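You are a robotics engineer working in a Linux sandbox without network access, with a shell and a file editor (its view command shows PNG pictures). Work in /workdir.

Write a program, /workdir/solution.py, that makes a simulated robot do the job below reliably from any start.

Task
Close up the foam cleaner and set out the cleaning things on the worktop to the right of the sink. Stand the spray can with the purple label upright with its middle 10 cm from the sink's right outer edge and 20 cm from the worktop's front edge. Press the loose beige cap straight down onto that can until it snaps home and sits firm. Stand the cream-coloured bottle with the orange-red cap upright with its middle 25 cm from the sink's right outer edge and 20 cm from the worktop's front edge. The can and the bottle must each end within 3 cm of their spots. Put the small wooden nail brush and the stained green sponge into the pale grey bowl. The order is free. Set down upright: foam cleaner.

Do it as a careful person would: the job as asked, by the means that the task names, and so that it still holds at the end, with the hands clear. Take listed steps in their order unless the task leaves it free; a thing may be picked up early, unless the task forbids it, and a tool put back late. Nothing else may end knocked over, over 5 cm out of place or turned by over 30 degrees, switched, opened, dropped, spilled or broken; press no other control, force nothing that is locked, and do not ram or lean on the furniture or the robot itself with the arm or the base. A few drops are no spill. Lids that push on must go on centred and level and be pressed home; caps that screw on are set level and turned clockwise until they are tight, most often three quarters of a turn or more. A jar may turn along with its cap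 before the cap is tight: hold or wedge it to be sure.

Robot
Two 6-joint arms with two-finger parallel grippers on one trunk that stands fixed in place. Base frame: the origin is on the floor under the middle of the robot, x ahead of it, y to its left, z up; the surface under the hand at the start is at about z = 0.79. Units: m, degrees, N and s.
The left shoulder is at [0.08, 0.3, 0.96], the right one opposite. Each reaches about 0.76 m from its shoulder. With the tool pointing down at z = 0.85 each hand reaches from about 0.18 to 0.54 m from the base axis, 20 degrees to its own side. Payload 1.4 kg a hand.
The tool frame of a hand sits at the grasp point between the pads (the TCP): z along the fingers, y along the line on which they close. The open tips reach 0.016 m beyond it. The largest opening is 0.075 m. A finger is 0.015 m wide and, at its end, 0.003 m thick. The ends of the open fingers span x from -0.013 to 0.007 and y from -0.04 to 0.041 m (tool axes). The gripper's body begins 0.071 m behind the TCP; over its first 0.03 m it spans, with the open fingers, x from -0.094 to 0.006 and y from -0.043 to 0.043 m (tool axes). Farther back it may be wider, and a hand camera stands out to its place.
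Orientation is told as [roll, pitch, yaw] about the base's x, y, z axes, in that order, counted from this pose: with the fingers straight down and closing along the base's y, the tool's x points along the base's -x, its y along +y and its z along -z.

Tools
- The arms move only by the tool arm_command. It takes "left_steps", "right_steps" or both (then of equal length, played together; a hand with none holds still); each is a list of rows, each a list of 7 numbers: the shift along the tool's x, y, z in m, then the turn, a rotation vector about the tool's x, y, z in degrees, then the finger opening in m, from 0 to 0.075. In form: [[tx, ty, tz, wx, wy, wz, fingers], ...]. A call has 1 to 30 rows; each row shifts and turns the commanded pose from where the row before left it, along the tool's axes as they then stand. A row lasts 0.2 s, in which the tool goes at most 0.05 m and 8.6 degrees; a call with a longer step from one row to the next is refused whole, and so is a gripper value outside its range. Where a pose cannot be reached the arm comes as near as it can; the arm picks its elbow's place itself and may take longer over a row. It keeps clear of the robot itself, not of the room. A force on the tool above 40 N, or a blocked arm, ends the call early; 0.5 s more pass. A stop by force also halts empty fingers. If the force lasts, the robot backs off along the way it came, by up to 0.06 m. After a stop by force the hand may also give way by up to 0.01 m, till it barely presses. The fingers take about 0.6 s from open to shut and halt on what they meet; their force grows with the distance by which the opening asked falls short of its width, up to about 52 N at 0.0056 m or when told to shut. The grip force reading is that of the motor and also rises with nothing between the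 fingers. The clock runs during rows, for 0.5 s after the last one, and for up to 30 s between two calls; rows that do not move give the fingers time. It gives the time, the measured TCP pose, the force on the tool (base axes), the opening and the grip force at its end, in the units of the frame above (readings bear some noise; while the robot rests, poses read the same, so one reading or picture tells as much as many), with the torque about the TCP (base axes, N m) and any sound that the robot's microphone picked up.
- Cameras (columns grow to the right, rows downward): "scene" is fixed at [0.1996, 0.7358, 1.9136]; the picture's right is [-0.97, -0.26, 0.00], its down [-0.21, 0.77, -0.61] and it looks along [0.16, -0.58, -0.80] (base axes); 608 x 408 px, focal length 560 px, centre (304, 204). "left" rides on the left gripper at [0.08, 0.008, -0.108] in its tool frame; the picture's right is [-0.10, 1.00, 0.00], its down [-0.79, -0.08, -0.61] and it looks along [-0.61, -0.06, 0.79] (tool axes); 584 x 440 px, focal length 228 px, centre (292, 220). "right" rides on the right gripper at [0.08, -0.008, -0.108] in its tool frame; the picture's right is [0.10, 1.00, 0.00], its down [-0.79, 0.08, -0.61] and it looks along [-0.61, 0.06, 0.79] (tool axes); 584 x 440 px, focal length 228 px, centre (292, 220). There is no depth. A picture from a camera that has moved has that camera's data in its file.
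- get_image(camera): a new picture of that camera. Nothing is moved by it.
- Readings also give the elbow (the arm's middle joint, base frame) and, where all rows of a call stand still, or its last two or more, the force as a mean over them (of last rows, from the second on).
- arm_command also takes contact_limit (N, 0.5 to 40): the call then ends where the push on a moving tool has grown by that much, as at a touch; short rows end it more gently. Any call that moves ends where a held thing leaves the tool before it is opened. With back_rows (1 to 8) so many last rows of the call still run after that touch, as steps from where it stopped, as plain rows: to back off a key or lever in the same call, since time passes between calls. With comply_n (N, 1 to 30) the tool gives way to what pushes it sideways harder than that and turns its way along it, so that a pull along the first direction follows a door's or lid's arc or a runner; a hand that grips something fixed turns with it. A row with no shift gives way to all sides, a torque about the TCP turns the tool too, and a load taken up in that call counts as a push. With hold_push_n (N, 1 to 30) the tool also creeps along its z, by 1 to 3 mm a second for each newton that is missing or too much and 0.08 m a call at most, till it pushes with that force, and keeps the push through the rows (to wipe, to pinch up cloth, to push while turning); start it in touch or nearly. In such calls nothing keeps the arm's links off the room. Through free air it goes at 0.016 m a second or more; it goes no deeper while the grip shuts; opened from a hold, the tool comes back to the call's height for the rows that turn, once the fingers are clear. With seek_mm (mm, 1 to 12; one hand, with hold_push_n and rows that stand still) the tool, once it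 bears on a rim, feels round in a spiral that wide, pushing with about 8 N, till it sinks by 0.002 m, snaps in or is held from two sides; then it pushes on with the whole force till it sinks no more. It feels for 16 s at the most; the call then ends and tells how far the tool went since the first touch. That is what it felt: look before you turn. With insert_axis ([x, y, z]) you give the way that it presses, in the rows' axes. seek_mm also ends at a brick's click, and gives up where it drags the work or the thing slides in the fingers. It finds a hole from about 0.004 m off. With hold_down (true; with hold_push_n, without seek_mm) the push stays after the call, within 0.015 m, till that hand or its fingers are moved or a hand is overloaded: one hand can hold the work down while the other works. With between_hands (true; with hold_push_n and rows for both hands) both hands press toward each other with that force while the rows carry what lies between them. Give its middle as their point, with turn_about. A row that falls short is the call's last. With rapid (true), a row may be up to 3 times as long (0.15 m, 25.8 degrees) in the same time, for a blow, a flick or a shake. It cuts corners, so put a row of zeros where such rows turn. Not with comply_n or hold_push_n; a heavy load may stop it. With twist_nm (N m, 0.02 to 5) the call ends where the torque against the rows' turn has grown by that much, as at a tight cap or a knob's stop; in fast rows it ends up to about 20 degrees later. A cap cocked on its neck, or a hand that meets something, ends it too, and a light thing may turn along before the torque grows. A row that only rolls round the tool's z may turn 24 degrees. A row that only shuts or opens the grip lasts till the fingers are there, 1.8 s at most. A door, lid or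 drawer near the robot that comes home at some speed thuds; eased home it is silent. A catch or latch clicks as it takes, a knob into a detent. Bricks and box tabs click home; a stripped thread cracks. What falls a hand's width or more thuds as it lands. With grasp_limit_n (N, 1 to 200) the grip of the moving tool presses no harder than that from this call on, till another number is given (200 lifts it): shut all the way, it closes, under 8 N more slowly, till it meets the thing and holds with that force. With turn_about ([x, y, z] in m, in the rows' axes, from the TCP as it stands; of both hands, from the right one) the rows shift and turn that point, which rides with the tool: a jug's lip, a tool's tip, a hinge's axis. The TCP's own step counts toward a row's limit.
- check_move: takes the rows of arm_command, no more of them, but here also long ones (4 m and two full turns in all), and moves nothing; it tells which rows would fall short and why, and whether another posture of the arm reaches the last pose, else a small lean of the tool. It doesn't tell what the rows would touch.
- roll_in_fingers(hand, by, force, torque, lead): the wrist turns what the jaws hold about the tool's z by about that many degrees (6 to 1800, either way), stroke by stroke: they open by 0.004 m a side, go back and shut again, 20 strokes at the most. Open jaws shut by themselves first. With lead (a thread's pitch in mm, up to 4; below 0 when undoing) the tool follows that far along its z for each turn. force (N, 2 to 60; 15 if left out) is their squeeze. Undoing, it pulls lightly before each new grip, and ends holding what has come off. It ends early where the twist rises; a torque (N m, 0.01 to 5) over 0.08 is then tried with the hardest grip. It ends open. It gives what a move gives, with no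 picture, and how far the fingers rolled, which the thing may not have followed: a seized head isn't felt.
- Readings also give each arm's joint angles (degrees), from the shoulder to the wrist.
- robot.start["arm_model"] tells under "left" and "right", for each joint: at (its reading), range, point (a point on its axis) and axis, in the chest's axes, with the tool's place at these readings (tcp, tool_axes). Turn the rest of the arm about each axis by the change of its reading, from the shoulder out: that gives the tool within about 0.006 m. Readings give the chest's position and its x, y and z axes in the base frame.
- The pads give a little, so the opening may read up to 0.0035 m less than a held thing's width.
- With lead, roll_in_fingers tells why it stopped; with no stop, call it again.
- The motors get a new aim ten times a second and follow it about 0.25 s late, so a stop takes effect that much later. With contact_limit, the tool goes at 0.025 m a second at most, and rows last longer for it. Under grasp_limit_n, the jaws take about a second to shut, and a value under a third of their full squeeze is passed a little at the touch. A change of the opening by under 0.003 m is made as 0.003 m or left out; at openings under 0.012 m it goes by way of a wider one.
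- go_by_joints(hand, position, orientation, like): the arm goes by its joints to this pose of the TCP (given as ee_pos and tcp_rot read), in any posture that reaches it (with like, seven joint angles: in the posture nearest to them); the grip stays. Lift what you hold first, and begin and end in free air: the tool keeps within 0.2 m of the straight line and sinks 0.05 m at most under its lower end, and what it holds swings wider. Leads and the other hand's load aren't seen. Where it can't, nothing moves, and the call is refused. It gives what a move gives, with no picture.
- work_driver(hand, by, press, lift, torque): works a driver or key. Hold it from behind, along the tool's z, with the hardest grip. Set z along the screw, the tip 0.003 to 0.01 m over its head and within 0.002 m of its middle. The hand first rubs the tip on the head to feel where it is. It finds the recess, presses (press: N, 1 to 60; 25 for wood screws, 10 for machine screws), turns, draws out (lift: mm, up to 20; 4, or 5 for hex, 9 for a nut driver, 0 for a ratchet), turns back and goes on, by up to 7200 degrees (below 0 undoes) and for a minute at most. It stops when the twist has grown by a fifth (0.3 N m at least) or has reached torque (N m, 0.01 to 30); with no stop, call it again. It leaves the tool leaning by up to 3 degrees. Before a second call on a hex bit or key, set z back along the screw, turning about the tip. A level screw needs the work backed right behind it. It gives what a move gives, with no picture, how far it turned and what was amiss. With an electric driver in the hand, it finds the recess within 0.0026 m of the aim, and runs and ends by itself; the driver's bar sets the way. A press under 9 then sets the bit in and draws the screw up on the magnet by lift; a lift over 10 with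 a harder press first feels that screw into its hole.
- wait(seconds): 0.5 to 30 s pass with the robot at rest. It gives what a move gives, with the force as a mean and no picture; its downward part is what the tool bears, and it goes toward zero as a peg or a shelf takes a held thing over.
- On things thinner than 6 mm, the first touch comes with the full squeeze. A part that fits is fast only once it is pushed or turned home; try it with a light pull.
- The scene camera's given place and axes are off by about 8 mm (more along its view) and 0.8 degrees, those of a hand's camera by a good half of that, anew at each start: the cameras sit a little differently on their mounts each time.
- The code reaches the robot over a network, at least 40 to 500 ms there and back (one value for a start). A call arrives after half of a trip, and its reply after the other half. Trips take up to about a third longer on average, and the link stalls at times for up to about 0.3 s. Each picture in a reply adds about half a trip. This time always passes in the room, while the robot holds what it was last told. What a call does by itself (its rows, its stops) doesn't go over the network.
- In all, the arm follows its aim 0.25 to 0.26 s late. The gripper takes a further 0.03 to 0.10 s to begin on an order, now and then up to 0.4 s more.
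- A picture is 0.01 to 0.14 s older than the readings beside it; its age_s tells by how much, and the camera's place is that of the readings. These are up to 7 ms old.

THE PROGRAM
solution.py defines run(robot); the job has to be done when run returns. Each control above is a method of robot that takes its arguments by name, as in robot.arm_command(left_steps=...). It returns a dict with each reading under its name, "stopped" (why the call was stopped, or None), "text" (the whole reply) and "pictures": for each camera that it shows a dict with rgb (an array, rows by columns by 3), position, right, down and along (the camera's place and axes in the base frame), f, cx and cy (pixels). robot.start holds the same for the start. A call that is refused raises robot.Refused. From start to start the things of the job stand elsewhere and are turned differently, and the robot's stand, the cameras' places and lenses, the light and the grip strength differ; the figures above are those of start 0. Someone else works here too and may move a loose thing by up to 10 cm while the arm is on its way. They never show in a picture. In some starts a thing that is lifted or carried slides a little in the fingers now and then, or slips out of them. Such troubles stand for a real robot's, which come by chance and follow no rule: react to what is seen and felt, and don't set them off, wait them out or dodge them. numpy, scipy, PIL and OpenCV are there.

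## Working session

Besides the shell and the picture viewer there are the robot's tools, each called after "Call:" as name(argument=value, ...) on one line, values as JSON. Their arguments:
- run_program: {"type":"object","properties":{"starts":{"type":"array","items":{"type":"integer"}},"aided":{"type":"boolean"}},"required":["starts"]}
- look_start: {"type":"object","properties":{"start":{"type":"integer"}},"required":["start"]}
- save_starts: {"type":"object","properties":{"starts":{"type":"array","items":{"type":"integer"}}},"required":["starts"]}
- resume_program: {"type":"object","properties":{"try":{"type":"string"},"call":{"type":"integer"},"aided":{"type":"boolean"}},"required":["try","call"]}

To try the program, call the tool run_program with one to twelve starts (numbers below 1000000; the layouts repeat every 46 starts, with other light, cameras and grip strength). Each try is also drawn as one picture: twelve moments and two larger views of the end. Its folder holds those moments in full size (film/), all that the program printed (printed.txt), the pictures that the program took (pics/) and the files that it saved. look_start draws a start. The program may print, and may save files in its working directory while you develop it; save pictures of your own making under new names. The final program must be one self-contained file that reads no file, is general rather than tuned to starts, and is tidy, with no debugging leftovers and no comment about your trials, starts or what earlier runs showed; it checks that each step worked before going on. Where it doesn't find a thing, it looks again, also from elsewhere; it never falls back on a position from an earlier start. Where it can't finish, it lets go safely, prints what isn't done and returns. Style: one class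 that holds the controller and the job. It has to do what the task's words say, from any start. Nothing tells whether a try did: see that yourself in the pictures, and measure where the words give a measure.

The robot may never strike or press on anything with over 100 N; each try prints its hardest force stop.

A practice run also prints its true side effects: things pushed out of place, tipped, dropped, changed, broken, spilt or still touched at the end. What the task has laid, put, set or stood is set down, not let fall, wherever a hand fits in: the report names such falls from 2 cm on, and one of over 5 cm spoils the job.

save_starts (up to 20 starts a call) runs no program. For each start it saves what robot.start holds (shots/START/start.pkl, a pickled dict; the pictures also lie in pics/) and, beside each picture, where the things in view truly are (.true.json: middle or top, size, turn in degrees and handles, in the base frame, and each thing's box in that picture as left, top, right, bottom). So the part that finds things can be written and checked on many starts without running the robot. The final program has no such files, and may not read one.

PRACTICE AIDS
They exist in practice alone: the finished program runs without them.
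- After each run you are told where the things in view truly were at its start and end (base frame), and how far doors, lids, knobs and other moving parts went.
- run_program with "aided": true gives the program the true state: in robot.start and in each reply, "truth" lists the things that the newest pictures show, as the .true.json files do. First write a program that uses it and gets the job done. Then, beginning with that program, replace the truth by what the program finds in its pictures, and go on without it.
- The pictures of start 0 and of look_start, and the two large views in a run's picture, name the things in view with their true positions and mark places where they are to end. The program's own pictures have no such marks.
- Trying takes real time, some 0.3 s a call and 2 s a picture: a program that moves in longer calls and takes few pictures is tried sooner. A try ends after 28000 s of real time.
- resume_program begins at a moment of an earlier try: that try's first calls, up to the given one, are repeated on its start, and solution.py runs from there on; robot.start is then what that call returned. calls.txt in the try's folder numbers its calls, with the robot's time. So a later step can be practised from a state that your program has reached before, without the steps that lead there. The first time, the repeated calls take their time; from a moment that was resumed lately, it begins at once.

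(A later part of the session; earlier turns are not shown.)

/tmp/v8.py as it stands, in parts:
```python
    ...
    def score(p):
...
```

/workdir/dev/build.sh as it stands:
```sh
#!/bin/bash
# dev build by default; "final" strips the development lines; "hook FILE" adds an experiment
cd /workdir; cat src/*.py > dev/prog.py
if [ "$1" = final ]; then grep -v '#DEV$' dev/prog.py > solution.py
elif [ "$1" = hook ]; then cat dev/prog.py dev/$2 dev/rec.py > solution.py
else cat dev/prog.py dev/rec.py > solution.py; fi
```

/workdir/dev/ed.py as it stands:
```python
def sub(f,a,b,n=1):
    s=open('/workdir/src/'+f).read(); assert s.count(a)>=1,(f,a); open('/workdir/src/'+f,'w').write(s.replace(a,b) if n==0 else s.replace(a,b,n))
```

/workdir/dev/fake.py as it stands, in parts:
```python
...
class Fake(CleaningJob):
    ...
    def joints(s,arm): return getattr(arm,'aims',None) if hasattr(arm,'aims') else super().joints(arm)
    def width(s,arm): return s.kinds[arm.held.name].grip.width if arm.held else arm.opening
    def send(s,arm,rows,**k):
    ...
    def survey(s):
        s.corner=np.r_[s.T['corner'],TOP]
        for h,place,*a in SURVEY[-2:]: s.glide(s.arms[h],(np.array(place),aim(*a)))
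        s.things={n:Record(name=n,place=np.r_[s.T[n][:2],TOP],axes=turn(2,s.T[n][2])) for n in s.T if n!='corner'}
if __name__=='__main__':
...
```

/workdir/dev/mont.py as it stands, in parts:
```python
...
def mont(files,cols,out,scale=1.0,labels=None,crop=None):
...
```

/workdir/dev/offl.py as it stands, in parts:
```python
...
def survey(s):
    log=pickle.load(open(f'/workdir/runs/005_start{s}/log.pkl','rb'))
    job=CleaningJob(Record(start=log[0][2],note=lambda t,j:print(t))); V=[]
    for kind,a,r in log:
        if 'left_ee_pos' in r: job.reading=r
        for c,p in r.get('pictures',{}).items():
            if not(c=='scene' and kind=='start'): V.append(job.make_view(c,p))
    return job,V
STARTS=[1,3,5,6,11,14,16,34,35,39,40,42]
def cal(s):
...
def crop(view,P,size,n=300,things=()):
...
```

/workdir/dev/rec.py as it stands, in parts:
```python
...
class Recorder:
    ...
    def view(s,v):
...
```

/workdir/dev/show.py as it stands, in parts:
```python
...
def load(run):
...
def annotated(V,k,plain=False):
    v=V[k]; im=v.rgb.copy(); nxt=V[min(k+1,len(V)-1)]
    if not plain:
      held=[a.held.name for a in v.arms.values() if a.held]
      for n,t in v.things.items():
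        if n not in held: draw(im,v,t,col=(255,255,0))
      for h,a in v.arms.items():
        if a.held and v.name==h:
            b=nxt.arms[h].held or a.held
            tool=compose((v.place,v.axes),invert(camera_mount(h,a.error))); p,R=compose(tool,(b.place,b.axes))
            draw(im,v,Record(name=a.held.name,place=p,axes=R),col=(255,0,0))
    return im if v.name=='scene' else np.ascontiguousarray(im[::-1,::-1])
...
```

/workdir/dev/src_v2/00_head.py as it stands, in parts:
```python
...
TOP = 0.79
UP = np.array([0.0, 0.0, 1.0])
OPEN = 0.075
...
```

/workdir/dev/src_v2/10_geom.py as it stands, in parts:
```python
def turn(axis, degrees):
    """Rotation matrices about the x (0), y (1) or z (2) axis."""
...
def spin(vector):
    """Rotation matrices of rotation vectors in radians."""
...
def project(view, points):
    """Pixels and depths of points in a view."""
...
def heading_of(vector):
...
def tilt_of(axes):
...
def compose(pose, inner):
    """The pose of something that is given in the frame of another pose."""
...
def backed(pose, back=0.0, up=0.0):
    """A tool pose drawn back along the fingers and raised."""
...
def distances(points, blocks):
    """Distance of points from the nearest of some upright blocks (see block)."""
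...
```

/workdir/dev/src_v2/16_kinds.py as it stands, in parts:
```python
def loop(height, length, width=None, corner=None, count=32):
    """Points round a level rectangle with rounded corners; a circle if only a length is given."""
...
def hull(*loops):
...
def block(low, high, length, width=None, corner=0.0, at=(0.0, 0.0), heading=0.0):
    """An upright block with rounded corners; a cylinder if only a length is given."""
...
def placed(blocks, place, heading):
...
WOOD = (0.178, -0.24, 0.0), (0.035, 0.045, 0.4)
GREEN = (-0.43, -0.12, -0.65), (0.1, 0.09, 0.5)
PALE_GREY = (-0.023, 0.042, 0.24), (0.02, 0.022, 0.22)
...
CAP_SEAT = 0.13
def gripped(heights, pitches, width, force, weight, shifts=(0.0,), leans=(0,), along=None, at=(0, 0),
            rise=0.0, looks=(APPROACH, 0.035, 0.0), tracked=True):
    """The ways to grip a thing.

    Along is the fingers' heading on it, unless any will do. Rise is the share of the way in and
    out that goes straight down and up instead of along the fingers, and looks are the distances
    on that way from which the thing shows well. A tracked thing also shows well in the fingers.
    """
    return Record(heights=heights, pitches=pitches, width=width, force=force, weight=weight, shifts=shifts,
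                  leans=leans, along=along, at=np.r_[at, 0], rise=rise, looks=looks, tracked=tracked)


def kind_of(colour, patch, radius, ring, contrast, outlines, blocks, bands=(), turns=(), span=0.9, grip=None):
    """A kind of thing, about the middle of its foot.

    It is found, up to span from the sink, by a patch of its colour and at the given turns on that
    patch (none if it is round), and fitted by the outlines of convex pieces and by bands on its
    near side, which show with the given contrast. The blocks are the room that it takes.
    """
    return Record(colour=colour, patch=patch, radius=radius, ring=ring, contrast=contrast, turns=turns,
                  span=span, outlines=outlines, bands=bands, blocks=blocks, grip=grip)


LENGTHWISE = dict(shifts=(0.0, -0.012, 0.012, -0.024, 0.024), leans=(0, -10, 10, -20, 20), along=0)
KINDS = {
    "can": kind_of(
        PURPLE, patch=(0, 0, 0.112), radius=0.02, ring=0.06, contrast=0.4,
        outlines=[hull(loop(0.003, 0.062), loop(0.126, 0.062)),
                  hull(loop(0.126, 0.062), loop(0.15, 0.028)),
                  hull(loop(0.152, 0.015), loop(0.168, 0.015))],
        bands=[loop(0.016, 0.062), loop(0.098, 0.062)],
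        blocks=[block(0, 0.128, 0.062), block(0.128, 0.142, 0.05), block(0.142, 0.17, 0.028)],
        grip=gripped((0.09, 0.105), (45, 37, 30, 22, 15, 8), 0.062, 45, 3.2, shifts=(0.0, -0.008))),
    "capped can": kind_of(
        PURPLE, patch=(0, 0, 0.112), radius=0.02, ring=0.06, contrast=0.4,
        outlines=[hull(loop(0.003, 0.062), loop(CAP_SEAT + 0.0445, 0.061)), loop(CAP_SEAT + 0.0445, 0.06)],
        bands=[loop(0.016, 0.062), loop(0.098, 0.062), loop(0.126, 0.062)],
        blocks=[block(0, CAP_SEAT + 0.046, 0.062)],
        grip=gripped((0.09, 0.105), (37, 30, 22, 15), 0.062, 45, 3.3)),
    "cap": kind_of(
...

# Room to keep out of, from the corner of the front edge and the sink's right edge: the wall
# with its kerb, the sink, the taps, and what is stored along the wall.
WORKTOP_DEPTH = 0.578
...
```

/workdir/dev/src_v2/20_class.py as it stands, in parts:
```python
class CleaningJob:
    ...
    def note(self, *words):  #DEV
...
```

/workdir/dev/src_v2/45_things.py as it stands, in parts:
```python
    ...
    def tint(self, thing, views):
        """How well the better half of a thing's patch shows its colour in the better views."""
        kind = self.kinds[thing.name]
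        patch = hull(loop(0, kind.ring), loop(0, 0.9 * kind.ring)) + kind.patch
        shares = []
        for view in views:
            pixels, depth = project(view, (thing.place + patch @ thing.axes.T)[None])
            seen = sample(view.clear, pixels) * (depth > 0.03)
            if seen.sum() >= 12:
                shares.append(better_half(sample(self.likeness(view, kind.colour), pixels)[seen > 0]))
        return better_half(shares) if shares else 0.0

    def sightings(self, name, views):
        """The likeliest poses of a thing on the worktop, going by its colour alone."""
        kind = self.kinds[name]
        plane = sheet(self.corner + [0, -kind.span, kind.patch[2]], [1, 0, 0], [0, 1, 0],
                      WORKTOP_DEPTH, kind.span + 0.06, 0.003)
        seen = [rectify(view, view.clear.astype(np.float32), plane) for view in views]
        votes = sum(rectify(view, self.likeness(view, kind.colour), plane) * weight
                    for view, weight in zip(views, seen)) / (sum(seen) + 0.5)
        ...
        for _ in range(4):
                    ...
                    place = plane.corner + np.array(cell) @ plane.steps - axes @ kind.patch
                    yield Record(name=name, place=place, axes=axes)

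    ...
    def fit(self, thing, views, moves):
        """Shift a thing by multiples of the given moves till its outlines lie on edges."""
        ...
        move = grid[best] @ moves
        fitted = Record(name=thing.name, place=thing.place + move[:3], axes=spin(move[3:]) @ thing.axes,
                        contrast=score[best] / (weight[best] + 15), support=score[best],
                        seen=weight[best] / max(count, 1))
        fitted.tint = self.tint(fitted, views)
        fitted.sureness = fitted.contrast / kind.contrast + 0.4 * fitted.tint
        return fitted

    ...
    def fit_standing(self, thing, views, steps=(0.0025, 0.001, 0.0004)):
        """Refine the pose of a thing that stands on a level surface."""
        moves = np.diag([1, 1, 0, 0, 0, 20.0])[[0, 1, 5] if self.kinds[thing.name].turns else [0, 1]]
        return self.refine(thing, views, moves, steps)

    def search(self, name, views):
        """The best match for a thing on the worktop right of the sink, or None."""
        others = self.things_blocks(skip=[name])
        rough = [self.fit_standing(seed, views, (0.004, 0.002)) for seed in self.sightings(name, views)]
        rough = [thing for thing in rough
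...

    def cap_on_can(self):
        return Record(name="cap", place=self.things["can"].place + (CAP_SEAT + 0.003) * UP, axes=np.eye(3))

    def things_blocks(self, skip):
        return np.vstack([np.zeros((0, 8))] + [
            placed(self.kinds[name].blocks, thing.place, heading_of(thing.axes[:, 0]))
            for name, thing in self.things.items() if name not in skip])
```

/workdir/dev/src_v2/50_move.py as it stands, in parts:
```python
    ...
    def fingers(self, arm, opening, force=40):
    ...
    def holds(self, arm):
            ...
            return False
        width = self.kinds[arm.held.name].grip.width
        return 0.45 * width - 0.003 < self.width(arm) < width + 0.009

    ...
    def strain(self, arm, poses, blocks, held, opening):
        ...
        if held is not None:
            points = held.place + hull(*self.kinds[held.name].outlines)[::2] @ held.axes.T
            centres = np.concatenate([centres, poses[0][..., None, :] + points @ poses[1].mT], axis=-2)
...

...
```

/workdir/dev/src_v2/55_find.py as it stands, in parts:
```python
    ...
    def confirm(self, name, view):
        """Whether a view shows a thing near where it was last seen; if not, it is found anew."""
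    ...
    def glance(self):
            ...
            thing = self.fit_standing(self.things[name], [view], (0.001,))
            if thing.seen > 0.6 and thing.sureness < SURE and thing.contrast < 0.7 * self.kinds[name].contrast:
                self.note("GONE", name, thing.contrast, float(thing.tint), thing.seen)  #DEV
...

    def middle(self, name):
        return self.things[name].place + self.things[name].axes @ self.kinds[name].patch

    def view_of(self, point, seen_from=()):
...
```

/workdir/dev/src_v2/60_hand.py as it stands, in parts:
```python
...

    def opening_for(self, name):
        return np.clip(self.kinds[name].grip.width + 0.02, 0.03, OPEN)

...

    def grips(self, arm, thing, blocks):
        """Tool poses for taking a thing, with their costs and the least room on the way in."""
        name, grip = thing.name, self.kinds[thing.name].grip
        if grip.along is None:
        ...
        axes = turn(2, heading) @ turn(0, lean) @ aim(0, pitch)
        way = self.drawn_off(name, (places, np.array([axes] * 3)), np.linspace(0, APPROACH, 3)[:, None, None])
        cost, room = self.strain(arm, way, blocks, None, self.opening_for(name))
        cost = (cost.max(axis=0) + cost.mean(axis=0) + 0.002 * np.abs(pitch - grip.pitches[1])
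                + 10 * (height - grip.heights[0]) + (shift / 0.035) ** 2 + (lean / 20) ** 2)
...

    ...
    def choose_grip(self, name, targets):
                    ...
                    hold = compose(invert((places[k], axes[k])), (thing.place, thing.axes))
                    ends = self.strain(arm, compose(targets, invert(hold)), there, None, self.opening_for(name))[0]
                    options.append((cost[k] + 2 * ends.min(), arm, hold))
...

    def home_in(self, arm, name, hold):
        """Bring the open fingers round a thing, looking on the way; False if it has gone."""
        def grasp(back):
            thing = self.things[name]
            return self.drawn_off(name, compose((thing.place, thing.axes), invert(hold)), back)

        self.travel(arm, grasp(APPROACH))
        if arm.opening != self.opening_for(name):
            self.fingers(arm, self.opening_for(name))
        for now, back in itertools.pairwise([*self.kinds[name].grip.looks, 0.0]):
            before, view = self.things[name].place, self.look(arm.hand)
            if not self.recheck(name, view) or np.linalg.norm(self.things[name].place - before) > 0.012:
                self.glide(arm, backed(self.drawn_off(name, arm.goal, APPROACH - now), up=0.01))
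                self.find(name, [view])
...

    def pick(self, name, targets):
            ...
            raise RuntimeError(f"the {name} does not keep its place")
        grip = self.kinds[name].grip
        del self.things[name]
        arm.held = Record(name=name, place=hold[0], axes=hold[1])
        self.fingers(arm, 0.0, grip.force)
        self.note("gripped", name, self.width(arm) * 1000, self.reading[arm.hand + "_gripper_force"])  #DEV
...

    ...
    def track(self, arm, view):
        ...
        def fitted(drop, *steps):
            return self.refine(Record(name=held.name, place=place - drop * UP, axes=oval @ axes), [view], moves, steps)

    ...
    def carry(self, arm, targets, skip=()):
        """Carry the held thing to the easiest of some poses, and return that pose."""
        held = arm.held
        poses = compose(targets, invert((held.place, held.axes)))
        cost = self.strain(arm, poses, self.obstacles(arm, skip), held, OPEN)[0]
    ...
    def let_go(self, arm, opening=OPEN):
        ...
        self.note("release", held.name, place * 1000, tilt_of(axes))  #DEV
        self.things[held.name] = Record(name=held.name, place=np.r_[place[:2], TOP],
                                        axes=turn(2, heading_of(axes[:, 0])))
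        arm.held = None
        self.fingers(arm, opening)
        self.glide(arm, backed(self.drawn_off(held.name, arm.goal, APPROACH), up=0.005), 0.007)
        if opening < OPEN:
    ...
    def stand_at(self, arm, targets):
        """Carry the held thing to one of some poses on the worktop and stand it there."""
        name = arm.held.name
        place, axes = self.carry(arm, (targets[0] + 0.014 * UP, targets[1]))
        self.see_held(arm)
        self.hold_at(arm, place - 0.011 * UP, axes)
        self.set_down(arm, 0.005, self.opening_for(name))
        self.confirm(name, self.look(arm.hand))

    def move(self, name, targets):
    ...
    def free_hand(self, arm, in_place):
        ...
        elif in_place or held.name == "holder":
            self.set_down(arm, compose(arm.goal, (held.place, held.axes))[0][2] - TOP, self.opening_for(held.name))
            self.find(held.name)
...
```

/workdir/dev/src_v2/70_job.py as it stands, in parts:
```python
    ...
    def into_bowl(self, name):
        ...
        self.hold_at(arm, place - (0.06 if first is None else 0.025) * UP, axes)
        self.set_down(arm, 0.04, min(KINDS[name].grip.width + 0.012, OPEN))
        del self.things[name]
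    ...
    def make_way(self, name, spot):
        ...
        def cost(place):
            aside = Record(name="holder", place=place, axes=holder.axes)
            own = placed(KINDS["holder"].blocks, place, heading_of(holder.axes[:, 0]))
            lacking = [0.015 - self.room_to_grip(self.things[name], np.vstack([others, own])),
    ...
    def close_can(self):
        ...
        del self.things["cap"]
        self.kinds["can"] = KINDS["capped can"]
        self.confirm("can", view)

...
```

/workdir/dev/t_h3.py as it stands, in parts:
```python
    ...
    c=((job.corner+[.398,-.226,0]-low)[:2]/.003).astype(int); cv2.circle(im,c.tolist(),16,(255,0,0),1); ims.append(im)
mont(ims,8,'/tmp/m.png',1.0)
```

```bash
cd /workdir/dev; python3 - <<'E'
from ed import sub
import re
# ---- kinds
sub('16_kinds.py','''GREEN = (-0.43''','''SHADED_WOOD = (0.16, -0.2, -0.3), (0.045, 0.055, 0.45)
OLIVE = (0.0, -0.46, -0.5), (0.05, 0.08, 0.5)
GREEN = (-0.43''')
sub('16_kinds.py','''                  span=span, outlines=outlines, bands=bands, blocks=blocks, grip=grip)
''','''                  span=span, outlines=outlines, bands=bands, blocks=blocks, grip=grip)


def rolled_over(kind, roll, colour, patch):
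    """A kind of block-shaped thing as it lies after it has fallen and rolled about its length."""
    _, _, _, height, length, width, *_ = kind.blocks[0]
    axes = turn(0, roll)
    place = -axes @ (height / 2 * UP)
    length, width, height = np.abs(axes) @ [length, width, height]
    grip = gripped((height - 0.011,), kind.grip.pitches, width, kind.grip.force, kind.grip.weight,
                   tracked=False, **LENGTHWISE)
    return kind_of(colour, patch, kind.radius, kind.ring, kind.contrast,
                   [place + height / 2 * UP + outline @ axes.T for outline in kind.outlines],
                   [block(0, height, length, width)], turns=(0, 180), grip=grip)


def thing_at(name, kind, place, axes):
    return Record(name=name, kind=kind, place=place, axes=axes)
''')
sub('16_kinds.py','''
# Room to keep out of,''','''FALLEN = {
    "brush": [rolled_over(KINDS["brush"], 90, SHADED_WOOD, (0, -0.008, 0.026)),
              rolled_over(KINDS["brush"], 180, SHADED_WOOD, (0, 0, 0.008))],
    "sponge": [rolled_over(KINDS["sponge"], 90, OLIVE, (0, 0.005, 0.05)),
               rolled_over(KINDS["sponge"], 180, OLIVE, (0, 0, 0.03))],
}

# Room to keep out of,''')
# ---- things
sub('45_things.py','''        kind = self.kinds[thing.name]
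        patch''','''        kind = thing.kind
        patch''')
sub('45_things.py','''    def sightings(self, name, views):
        """The likeliest poses of a thing on the worktop, going by its colour alone."""
        kind = self.kinds[name]
''','''    def sightings(self, name, kind, views):
        """The likeliest poses of a thing on the worktop, going by its colour alone."""
''')
sub('45_things.py','yield Record(name=name, place=place, axes=axes)','yield thing_at(name, kind, place, axes)')
sub('45_things.py','        kind = self.kinds[thing.name]\n','        kind = thing.kind\n')
sub('45_things.py','''        fitted = Record(name=thing.name, place=thing.place + move[:3], axes=spin(move[3:]) @ thing.axes,
                        contrast=score[best] / (weight[best] + 15), support=score[best],
                        seen=weight[best] / max(count, 1))
        fitted.tint = self.tint(fitted, views)
''','''        fitted = thing_at(thing.name, kind, thing.place + move[:3], spin(move[3:]) @ thing.axes)
        fitted.support, fitted.contrast = score[best], score[best] / (weight[best] + 15)
        fitted.seen, fitted.tint = weight[best] / max(count, 1), self.tint(fitted, views)
''')
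sub('45_things.py','self.kinds[thing.name].turns','thing.kind.turns')
sub('45_things.py','for seed in self.sightings(name, views)]','for seed in self.sightings(name, self.kinds[name], views)]')
sub('45_things.py','Record(name="cap", place=self.things["can"].place + (CAP_SEAT + 0.003) * UP, axes=np.eye(3))','thing_at("cap", KINDS["cap"], self.things["can"].place + (CAP_SEAT + 0.003) * UP, np.eye(3))')
sub('45_things.py','placed(self.kinds[name].blocks,','placed(thing.kind.blocks,')
for f in ('50_move.py','60_hand.py'):
    s=open('/workdir/src/'+f).read()
    s=s.replace('self.kinds[arm.held.name]','arm.held.kind').replace('self.kinds[held.name]','held.kind')
    open('/workdir/src/'+f,'w').write(s)
sub('55_find.py','self.kinds[name].contrast','thing.kind.contrast')
sub('55_find.py','''        return self.things[name].place + self.things[name].axes @ self.kinds[name].patch
''','''        thing = self.things[name]
        return thing.place + thing.axes @ thing.kind.patch
''')
s=open('/workdir/src/60_hand.py').read()
a=s.index('    def opening_for'); b=s.index('    def grips(')
s=s[:a]+s[b:]
s=s.replace('name, grip = thing.name, self.kinds[thing.name].grip','grip = thing.kind.grip')
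s=s.replace('self.drawn_off(name, (places','drawn_off(grip, (places').replace('None, self.opening_for(name))\n        cost =','None, grip.opening)\n        cost =')
s=s.replace('there, None, self.opening_for(name))[0]','there, None, thing.kind.grip.opening)[0]')
s=s.replace('''        def grasp(back):
            thing = self.things[name]
            return self.drawn_off(name, compose(''','''        grip = self.things[name].kind.grip

        def grasp(back):
            thing = self.things[name]
            return drawn_off(grip, compose(''')
s=s.replace('''        if arm.opening != self.opening_for(name):
            self.fingers(arm, self.opening_for(name))''','''        if arm.opening != grip.opening:
            self.fingers(arm, grip.opening)''')
s=s.replace('[*self.kinds[name].grip.looks, 0.0]','[*grip.looks, 0.0]').replace('self.drawn_off(name, arm.goal','drawn_off(grip, arm.goal')
s=s.replace('''        grip = self.kinds[name].grip
        del self.things[name]
        arm.held = Record(name=name, place=hold[0], axes=hold[1])
''','''        arm.held = thing_at(name, self.things.pop(name).kind, *hold)
        grip = arm.held.kind.grip
''')
s=s.replace('Record(name=held.name, place=place - drop * UP, axes=oval @ axes)','thing_at(held.name, held.kind, place - drop * UP, oval @ axes)')
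s=s.replace('''Record(name=held.name, place=np.r_[place[:2], TOP],
                                        axes=turn(2, heading_of(axes[:, 0])))''','''thing_at(held.name, held.kind, np.r_[place[:2], TOP], turn(2, heading_of(axes[:, 0])))''')
s=s.replace('self.drawn_off(held.name, arm.goal','drawn_off(held.kind.grip, arm.goal')
s=s.replace('''        name = arm.held.name
        place, axes = self.carry''','''        held = arm.held
        place, axes = self.carry''').replace('''0.005, self.opening_for(name))
        self.confirm(name,''','''0.005, held.kind.grip.opening)
        self.confirm(held.name,''').replace('self.opening_for(held.name)','held.kind.grip.opening')
open('/workdir/src/60_hand.py','w').write(s)
sub('16_kinds.py','''looks=looks, tracked=tracked)
''','''looks=looks, tracked=tracked,
                  opening=np.clip(width + 0.02, 0.03, OPEN))


def drawn_off(grip, pose, distance):
    """A tool pose on the way to or from a grip."""
    return backed(pose, distance * (1 - grip.rise), distance * grip.rise)
''')
sub('70_job.py','min(KINDS[name].grip.width + 0.012, OPEN)','min(arm.held.kind.grip.width + 0.012, OPEN)')
sub('70_job.py','Record(name="holder", place=place, axes=holder.axes)','thing_at("holder", holder.kind, place, holder.axes)')
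sub('70_job.py','placed(KINDS["holder"].blocks','placed(holder.kind.blocks')
sub('70_job.py','''        self.kinds["can"] = KINDS["capped can"]
''','''        self.kinds["can"] = self.things["can"].kind = KINDS["capped can"]
''')
s=open('fake.py').read()
s=s.replace('s.kinds[arm.held.name].grip','arm.held.kind.grip').replace('Record(name=n,place','Record(name=n,kind=KINDS[n],place')
open('fake.py','w').write(s)
E
grep -n "opening_for\|self.drawn_off" ../src/*.py; bash build.sh; grep -n "def draw" -A12 offl.py | head -20; python3 fake.py 3 | tail -1 | cut -c1-100
```

```text
27:def draw(im,view,thing,M=None,col=(255,0,0),outlines=None):
28-    for o in outlines or KINDS[thing.name].outlines:
29-        px,d=project(view,thing.place+o@thing.axes.T)
30-        if d.min()<0.02: continue
31-        if M is not None: px=(px-M[:,2])/M[0,0]
32-        cv2.polylines(im,[cv2.convexHull((px*16).astype(np.int32))],True,col,1,cv2.LINE_AA,4)
33-def crop(view,P,size,n=300,things=()):
34-    px,d=project(view,P); r=size*view.f/d
35-    M=np.array([[2*r/n,0,px[0]-r],[0,2*r/n,px[1]-r]])
36-    im=cv2.warpAffine(view.rgb,M,(n,n),flags=cv2.INTER_CUBIC|cv2.WARP_INVERSE_MAP)
37-    for t in things: draw(im,view,t,M)
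38-    return im if view.name=='scene' else np.ascontiguousarray(im[::-1,::-1])
39-def true_things(s,job,V):
3 br r 0.71 [60 26 0 0 6]|sp r 1.03 [60 23 0 0 3]|ho r 0.96 [ 30 139 8 0 5.5]|ca r 1.23 [15 90 -8 0 
```

```bash
cd /workdir/dev; python3 - <<'E'
s=open('offl.py').read()
s=s.replace("outlines or KINDS[thing.name].outlines","outlines or getattr(thing,'kind',KINDS[thing.name]).outlines"); open('offl.py','w').write(s)
s=open('show.py').read()
s=s.replace("    return job,V\n","""    for T in [job.things]+[v.things for v in V]:
        for t in T.values(): t.kind=getattr(t,'kind',KINDS[t.name])
    return job,V
""").replace("Record(name=a.held.name,place=p,axes=R)","Record(name=a.held.name,kind=getattr(b,'kind',KINDS[b.name]),place=p,axes=R)"); open('show.py','w').write(s)
from ed import sub
s=open('/workdir/src/45_things.py').read()
a=s.index('    def search(self'); b=s.index('    def cap_on_can')
s=s[:a]+'''    def fit_leaning(self, thing, views):
        """Refine the pose of a thing that may lie on or lean against another."""
        for step in (0.003, 0.002, 0.001, 0.0005):
            thing = self.fit(thing, views, step * np.eye(6)[:3])
            turns, foot = 20 * thing.axes.T, -thing.axes @ thing.kind.patch
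            thing = self.fit(thing, views, step * np.hstack([np.cross(turns, foot), turns]))
        return thing

    def search(self, name, views, fallen=False):
        """The best match for a thing on the worktop right of the sink, or None."""
        def merit(thing):
            return thing.support * thing.tint ** 0.5

        others = self.things_blocks(skip=[name, "bowl"] if fallen else [name])
        rough = [self.fit_standing(seed, views, (0.004, 0.002))
                 for kind in [self.kinds[name], *FALLEN[name]] if fallen or kind is self.kinds[name]
                 for seed in self.sightings(name, kind, views)]
        rough = [thing for thing in rough
                 if not len(others) or distances(thing.place + 0.02 * UP, others) > 0.012]
        if name == "cap" and "can" in self.things:
            rough.append(self.fit_standing(self.cap_on_can(), views, (0.001,)))
        if not rough:
            return None
        thing = self.fit_standing(max(rough, key=merit), views)
        if fallen:
            leaning = max((self.fit_leaning(seed, views) for seed in sorted(rough, key=merit)[-6:]), key=merit)
            self.note("flat", merit(thing), "leaning", merit(leaning))  #DEV
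            thing = leaning if merit(leaning) > 1.15 * merit(thing) else thing
        self.note("search", name, thing.place * 1000, heading_of(thing.axes[:, 0]), tilt_of(thing.axes), thing.kind.patch[2], thing.contrast, float(thing.tint), thing.sureness)  #DEV
        self.best = thing  #DEV
        return thing if thing.sureness > 0.95 and thing.tint > 0.3 else None

'''+s[b:]
s=s.replace('*FALLEN[name]]','*FALLEN.get(name, [])]')
open('/workdir/src/45_things.py','w').write(s)
E
bash build.sh; cat > t_fallen.py <<'E'
from show import *
import re
ims=[];lab=[]
cases=[]
for run in sorted(glob.glob('/workdir/runs/017_*')):
    run=run.split('/')[-1]
    for l in open(f'/workdir/runs/{run}/notes.txt'):
        m=re.match(r'\d+\|(\d+) DROPPED (brush|sponge)',l)
        if m: cases.append((run,m[2],list(range(int(m[1])+1,int(m[1])+5))))
cases.append(('016_start65','brush',[16,25,26]))
for run,n,ks in cases:
    job,V=load(run); job.things=V[ks[0]].things; job.kinds=dict(KINDS); L=[]; job.robot=Record(note=lambda t,j:L.append(t))
    vs=[V[k] for k in ks]; t0=time.time(); job.best=None; r=job.search(n,vs,True); t=job.best
    print(run[9:],'OK ' if r else 'no ',*L,'%.1fs'%(time.time()-t0))
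    if t is None: continue
    P=t.place+t.axes@[0,0,.017]
    for v in vs[:3]: ims.append(crop(v,P,0.08,160,[t])); lab.append(run[9:]+n[0])
mont(ims,9,'/tmp/m.png',1,labels=lab)
E
python3 t_fallen.py
```

```text
0 no  flat 22.03 leaning 20.28 search brush [ 745.  -175.5  790. ] 91.38 0.00 0.01 0.21 0.48 0.71 0.8s
0 OK  flat 72.49 leaning 100.69 search sponge [ 435.7 -250.7  795. ] 139.00 4.14 0.03 0.50 0.99 1.58 1.5s
1 OK  flat 66.66 leaning 70.73 search brush [ 494.  -424.1  790. ] 54.42 0.00 0.03 0.41 0.83 1.33 1.2s
1 OK  flat 55.42 leaning 82.64 search sponge [ 522.7 -576.4  806.2] 30.07 8.08 0.05 0.37 0.98 1.27 1.0s
11 OK  flat 66.58 leaning 66.96 search brush [ 397.7 -514.   790. ] -156.96 0.00 0.03 0.40 0.80 1.29 1.2s
11 no  flat 15.24 leaning 16.14 search sponge [ 312.6 -813.   790. ] -10.94 0.00 0.05 0.17 0.95 0.78 0.6s
14 OK  flat 44.67 leaning 51.29 search brush [ 303.3 -275.7  790. ] -118.40 0.00 0.03 0.44 0.87 1.41 1.3s
14 no  flat 50.87 leaning 54.25 search sponge [ 472.  -323.1  790. ] 34.00 0.00 0.05 0.23 0.83 0.89 0.8s
16 OK  flat 47.26 leaning 47.60 search brush [ 349.8 -260.5  790. ] -36.16 0.00 0.03 0.43 0.84 1.39 1.5s
16 OK  flat 118.15 leaning 122.55 search sponge [ 496.  -224.6  790. ] 28.55 0.00 0.05 0.48 0.87 1.50 1.5s
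5 OK  flat 48.78 leaning 49.39 search brush [ 398.  -173.6  790. ] 95.89 0.00 0.01 0.39 0.92 1.32 1.5s
5 OK  flat 75.33 leaning 84.85 search sponge [ 478.7 -227.   790. ] 13.32 0.00 0.05 0.29 0.76 0.99 1.4s
65 OK  flat 31.28 leaning 45.42 search brush [ 480.7 -467.4  803.5] -159.26 25.82 0.03 0.33 0.61 1.04 0.9s
```

View /tmp/m.png

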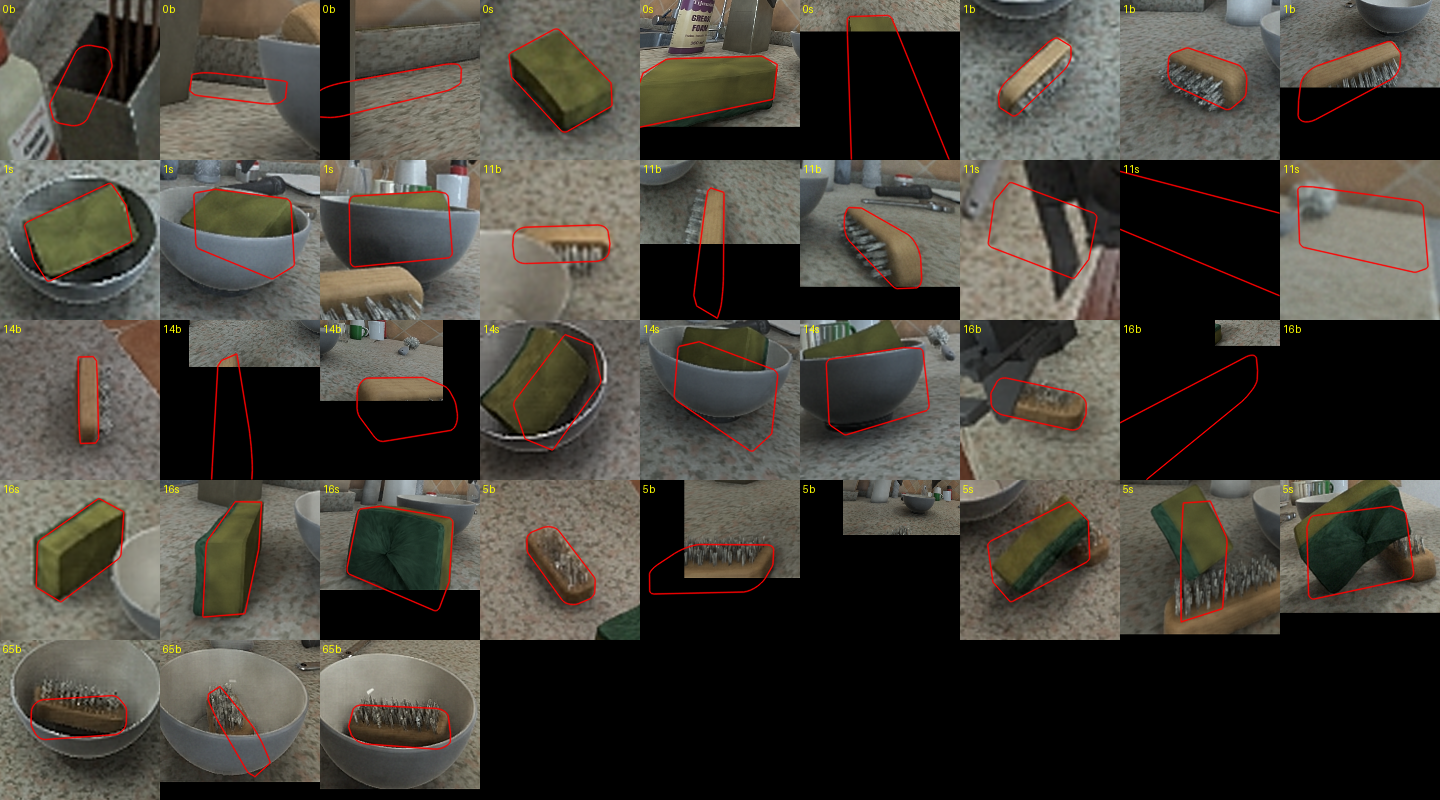

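```bash
cd /workdir/dev; python3 - <<'E'
from ed import sub
s=open('/workdir/src/45_things.py').read()
a=s.index('    def search(self'); b=s.index('    def cap_on_can')
s=s[:a]+'''    def best_match(self, rough, views, leaning):
        """The best of some roughly fitted poses of a thing, refined; None if none will do."""
        def merit(thing):
            return thing.support * thing.tint ** 0.5

        if not rough:
            return None
        rough = sorted(rough, key=merit, reverse=True)
        thing = self.fit_standing(rough[0], views)
        if leaning:
            tilted = max((self.fit_leaning(seed, views) for seed in rough[:8]), key=merit)
            self.note("flat", merit(thing), "leaning", merit(tilted))  #DEV
            thing = tilted if merit(tilted) > 1.15 * merit(thing) else thing
        self.note("search", thing.name, thing.place * 1000, heading_of(thing.axes[:, 0]), tilt_of(thing.axes), thing.kind.patch[2], thing.contrast, float(thing.tint), thing.sureness)  #DEV
        self.best = thing  #DEV
        return thing if thing.sureness > 0.95 and thing.tint > 0.3 else None

    def search(self, name, views, fallen=()):
        """A thing on the worktop right of the sink, upright or as one of the fallen kinds, or None."""
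        others = self.things_blocks(skip=[name])
        rough = [self.fit_standing(seed, views, (0.004, 0.002))
                 for kind in [self.kinds[name], *fallen] for seed in self.sightings(name, kind, views)]
        rough = [thing for thing in rough
                 if not len(others) or distances(thing.place + 0.02 * UP, others) > 0.008]
        if name == "cap" and "can" in self.things:
            rough.append(self.fit_standing(self.cap_on_can(), views, (0.001,)))
        return self.best_match(rough, views, bool(fallen))

    def through_rim(self, view):
        """A view with all masked out but the inside of the bowl."""
        rim = project(view, self.things["bowl"].place + loop(0.068, 0.142))[0]
        inside = cv2.fillConvexPoly(np.zeros_like(view.clear), cv2.convexHull(rim.astype(np.int32)), 1)
        return Record(**{**vars(view), "clear": view.clear * inside})

    def search_bowl(self, name, views):
        """A thing that has fallen into the bowl, or None."""
        views = [self.through_rim(view) for view in views]
        seeds = itertools.product([KINDS[name], *FALLEN[name]], (0.02, 0.038), turn(2, np.arange(0, 360, 40)))
        rough = [self.fit_standing(thing_at(name, kind, self.things["bowl"].place + height * UP, axes),
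                                   views, (0.004, 0.002)) for kind, height, axes in seeds]
        return self.best_match(rough, views, True)

'''+s[b:]
open('/workdir/src/45_things.py','w').write(s)
s=open('t_fallen.py').read()
s=s.replace("r=job.search(n,vs,True)","r=job.search_bowl(n,vs)").replace("for run,n,ks in cases:","cases=[c for c in cases if (c[0][9:],c[1][0]) in [('0','b'),('1','s'),('11','s'),('14','s'),('65','b'),('11','b'),('16','s')]]+[('016_start65','brush',[16,17,18]),('016_start72','brush',[16,24]),('016_start63','brush',[17,18])]\nfor run,n,ks in cases:")
s=s.replace("for v in vs[:3]:","for v in (vs*2)[:4]:").replace("mont(ims,9","mont(ims,8")
open('t_fallen2.py','w').write(s)
E
bash build.sh; python3 t_fallen2.py
```

```text
0 no  flat 4.34 leaning 3.62 search brush [ 601.  -277.9  810. ] -66.70 0.00 0.03 0.25 0.06 0.63 1.6s
1 OK  flat 51.04 leaning 61.13 search sponge [ 527.7 -571.2  823. ] -147.54 2.50 0.03 0.43 0.98 1.41 2.0s
11 no  flat 0.07 leaning 0.13 search brush [ 400.7 -450.2  821.1] 122.25 6.10 0.03 0.05 0.00 0.11 1.5s
11 OK  flat 29.30 leaning 40.42 search sponge [ 429.9 -394.6  819. ] -158.96 4.86 0.03 0.37 0.93 1.26 1.7s
14 OK  flat 27.48 leaning 36.05 search sponge [ 489.2 -331.1  819.9] -162.34 3.84 0.03 0.33 0.94 1.15 1.4s
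16 no  flat -0.02 leaning 0.02 search sponge [ 536.3 -301.2  857.4] 76.79 8.64 0.05 0.02 0.00 0.05 1.6s
65 OK  flat 21.10 leaning 28.79 search brush [ 474.7 -447.4  796. ] 176.15 4.86 0.03 0.34 0.62 1.07 1.4s
65 OK  flat 14.02 leaning 15.02 search brush [ 475.5 -448.5  810. ] -12.03 0.00 0.01 0.30 0.69 1.00 1.1s
72 OK  flat 32.17 leaning 32.48 search brush [ 492.6 -475.2  810. ] -49.63 0.00 0.03 0.36 0.90 1.25 0.8s
63 OK  flat 36.17 leaning 36.51 search brush [ 508.  -498.5  810. ] 110.83 0.00 0.03 0.45 0.88 1.45 0.9s
```

View /tmp/m.png

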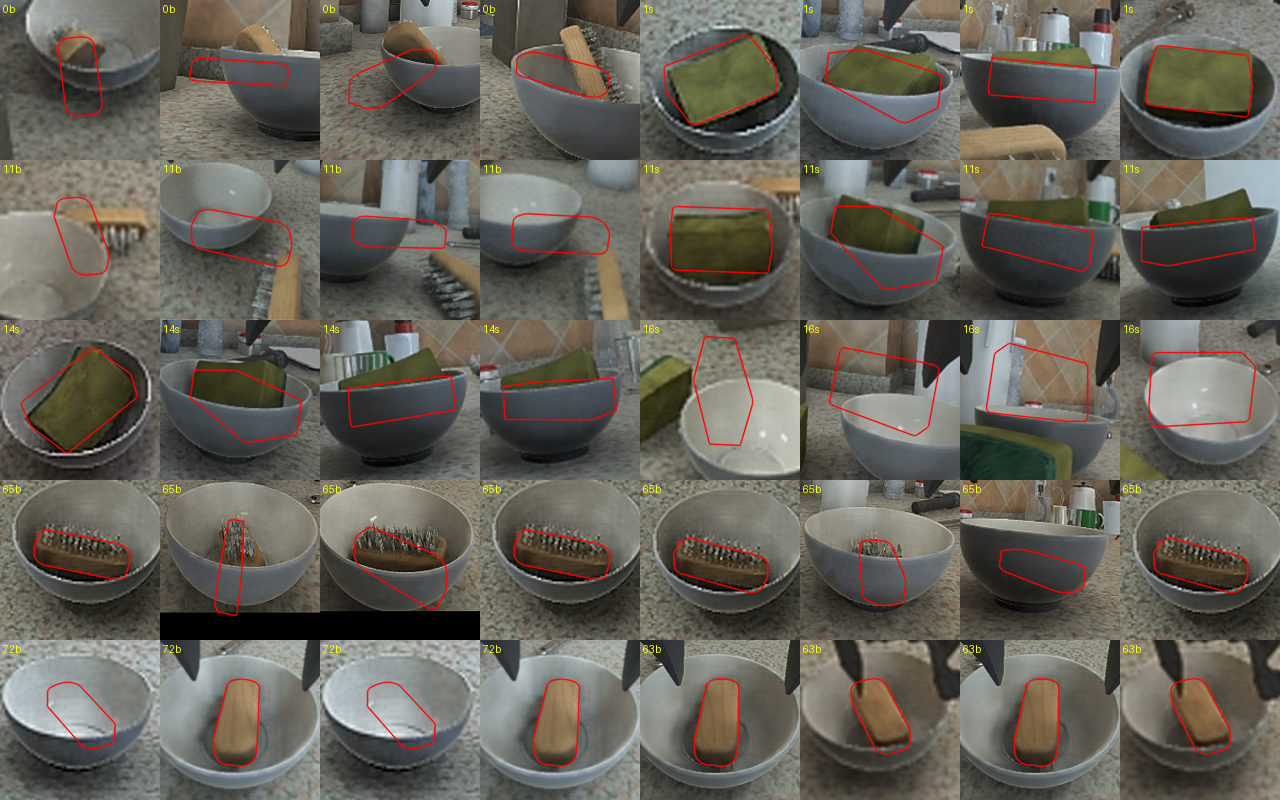

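```bash
cd /workdir/dev; python3 - <<'E'
from ed import sub
s=open('/workdir/src/45_things.py').read()
a=s.index('    def through_rim'); b=s.index('    def cap_on_can')
s=s[:a]+'''    def past_bowl(self, view):
        """A view with the bowl's rim and near wall masked out."""
        shown = np.ones_like(view.clear)
        for points, value in ((hull(*KINDS["bowl"].outlines) * 1.04, 0), (loop(0.068, 0.142), 1)):
            pixels = project(view, self.things["bowl"].place + points)[0]
            cv2.fillConvexPoly(shown, cv2.convexHull(np.clip(pixels, -5000, 5000).astype(np.int32)), value)
        return Record(**{**vars(view), "clear": view.clear * shown})

    def search_bowl(self, name, views):
        """A thing that has fallen into the bowl, flat or against its wall, or None."""
        views, rough = [self.past_bowl(view) for view in views], []
        for kind, facing, (place, slope) in itertools.product(
                [KINDS[name], *FALLEN[name]], turn(2, np.arange(0, 360, 30)), BOWL_RESTS):
            seed = thing_at(name, kind, self.things["bowl"].place + facing @ place, facing @ turn(1, -slope))
            rough.append(self.fit_standing(seed, views, (0.003, 0.0015)))
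        return self.best_match([thing for thing in rough if self.over_bowl(thing)], views, True)

    def over_bowl(self, thing):
        return "bowl" in self.things and np.linalg.norm((thing.place - self.things["bowl"].place)[:2]) < 0.06

'''+s[b:]
open('/workdir/src/45_things.py','w').write(s)
sub('16_kinds.py','''
# Room to keep out of,''','''# Where the foot of a thing in the bowl may be, and its slope.
BOWL_RESTS = [((0, 0, 0.02), 0), ((0.02, 0, 0.028), 22), ((0.042, 0, 0.04), 45)]

# Room to keep out of,''')
E
bash build.sh; python3 t_fallen2.py
```

```text
0 OK  flat 32.09 leaning 35.02 search brush [ 613.5 -292.   830. ] 96.88 45.00 0.03 0.32 0.82 1.11 2.1s
1 OK  flat 50.32 leaning 60.12 search sponge [ 518.8 -567.2  806.6] -146.22 14.61 0.05 0.47 0.98 1.51 2.3s
11 no  flat 1.21 leaning 2.64 search brush [ 361.5 -448.4  795.6] -95.57 21.67 0.01 0.17 0.01 0.41 2.1s
11 OK  flat 47.46 leaning 52.11 search sponge [ 426.  -383.5  810. ] -161.09 0.00 0.05 0.43 0.93 1.40 2.5s
14 OK  flat 41.96 leaning 48.74 search sponge [ 477.2 -319.2  813. ] -159.42 23.39 0.05 0.46 0.96 1.47 2.2s
16 no  flat 1.36 leaning 24.79 search sponge [ 489.6 -274.4  782.4] -141.31 40.99 0.03 0.15 0.45 0.55 2.5s
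65 OK  flat 23.87 leaning 30.18 search brush [ 451.2 -452.7  814.9] 9.41 13.08 0.01 0.28 0.74 0.99 2.0s
65 OK  flat 15.24 leaning 23.90 search brush [ 468.9 -423.5  788.4] 4.41 10.52 0.03 0.29 0.67 0.98 1.8s
72 OK  flat 32.29 leaning 32.35 search brush [ 493.  -475.5  810. ] 130.31 0.00 0.03 0.37 0.90 1.25 1.2s
63 OK  flat 35.97 leaning 35.43 search brush [ 508. -498.  810.] 111.20 0.00 0.03 0.45 0.87 1.44 1.3s
```

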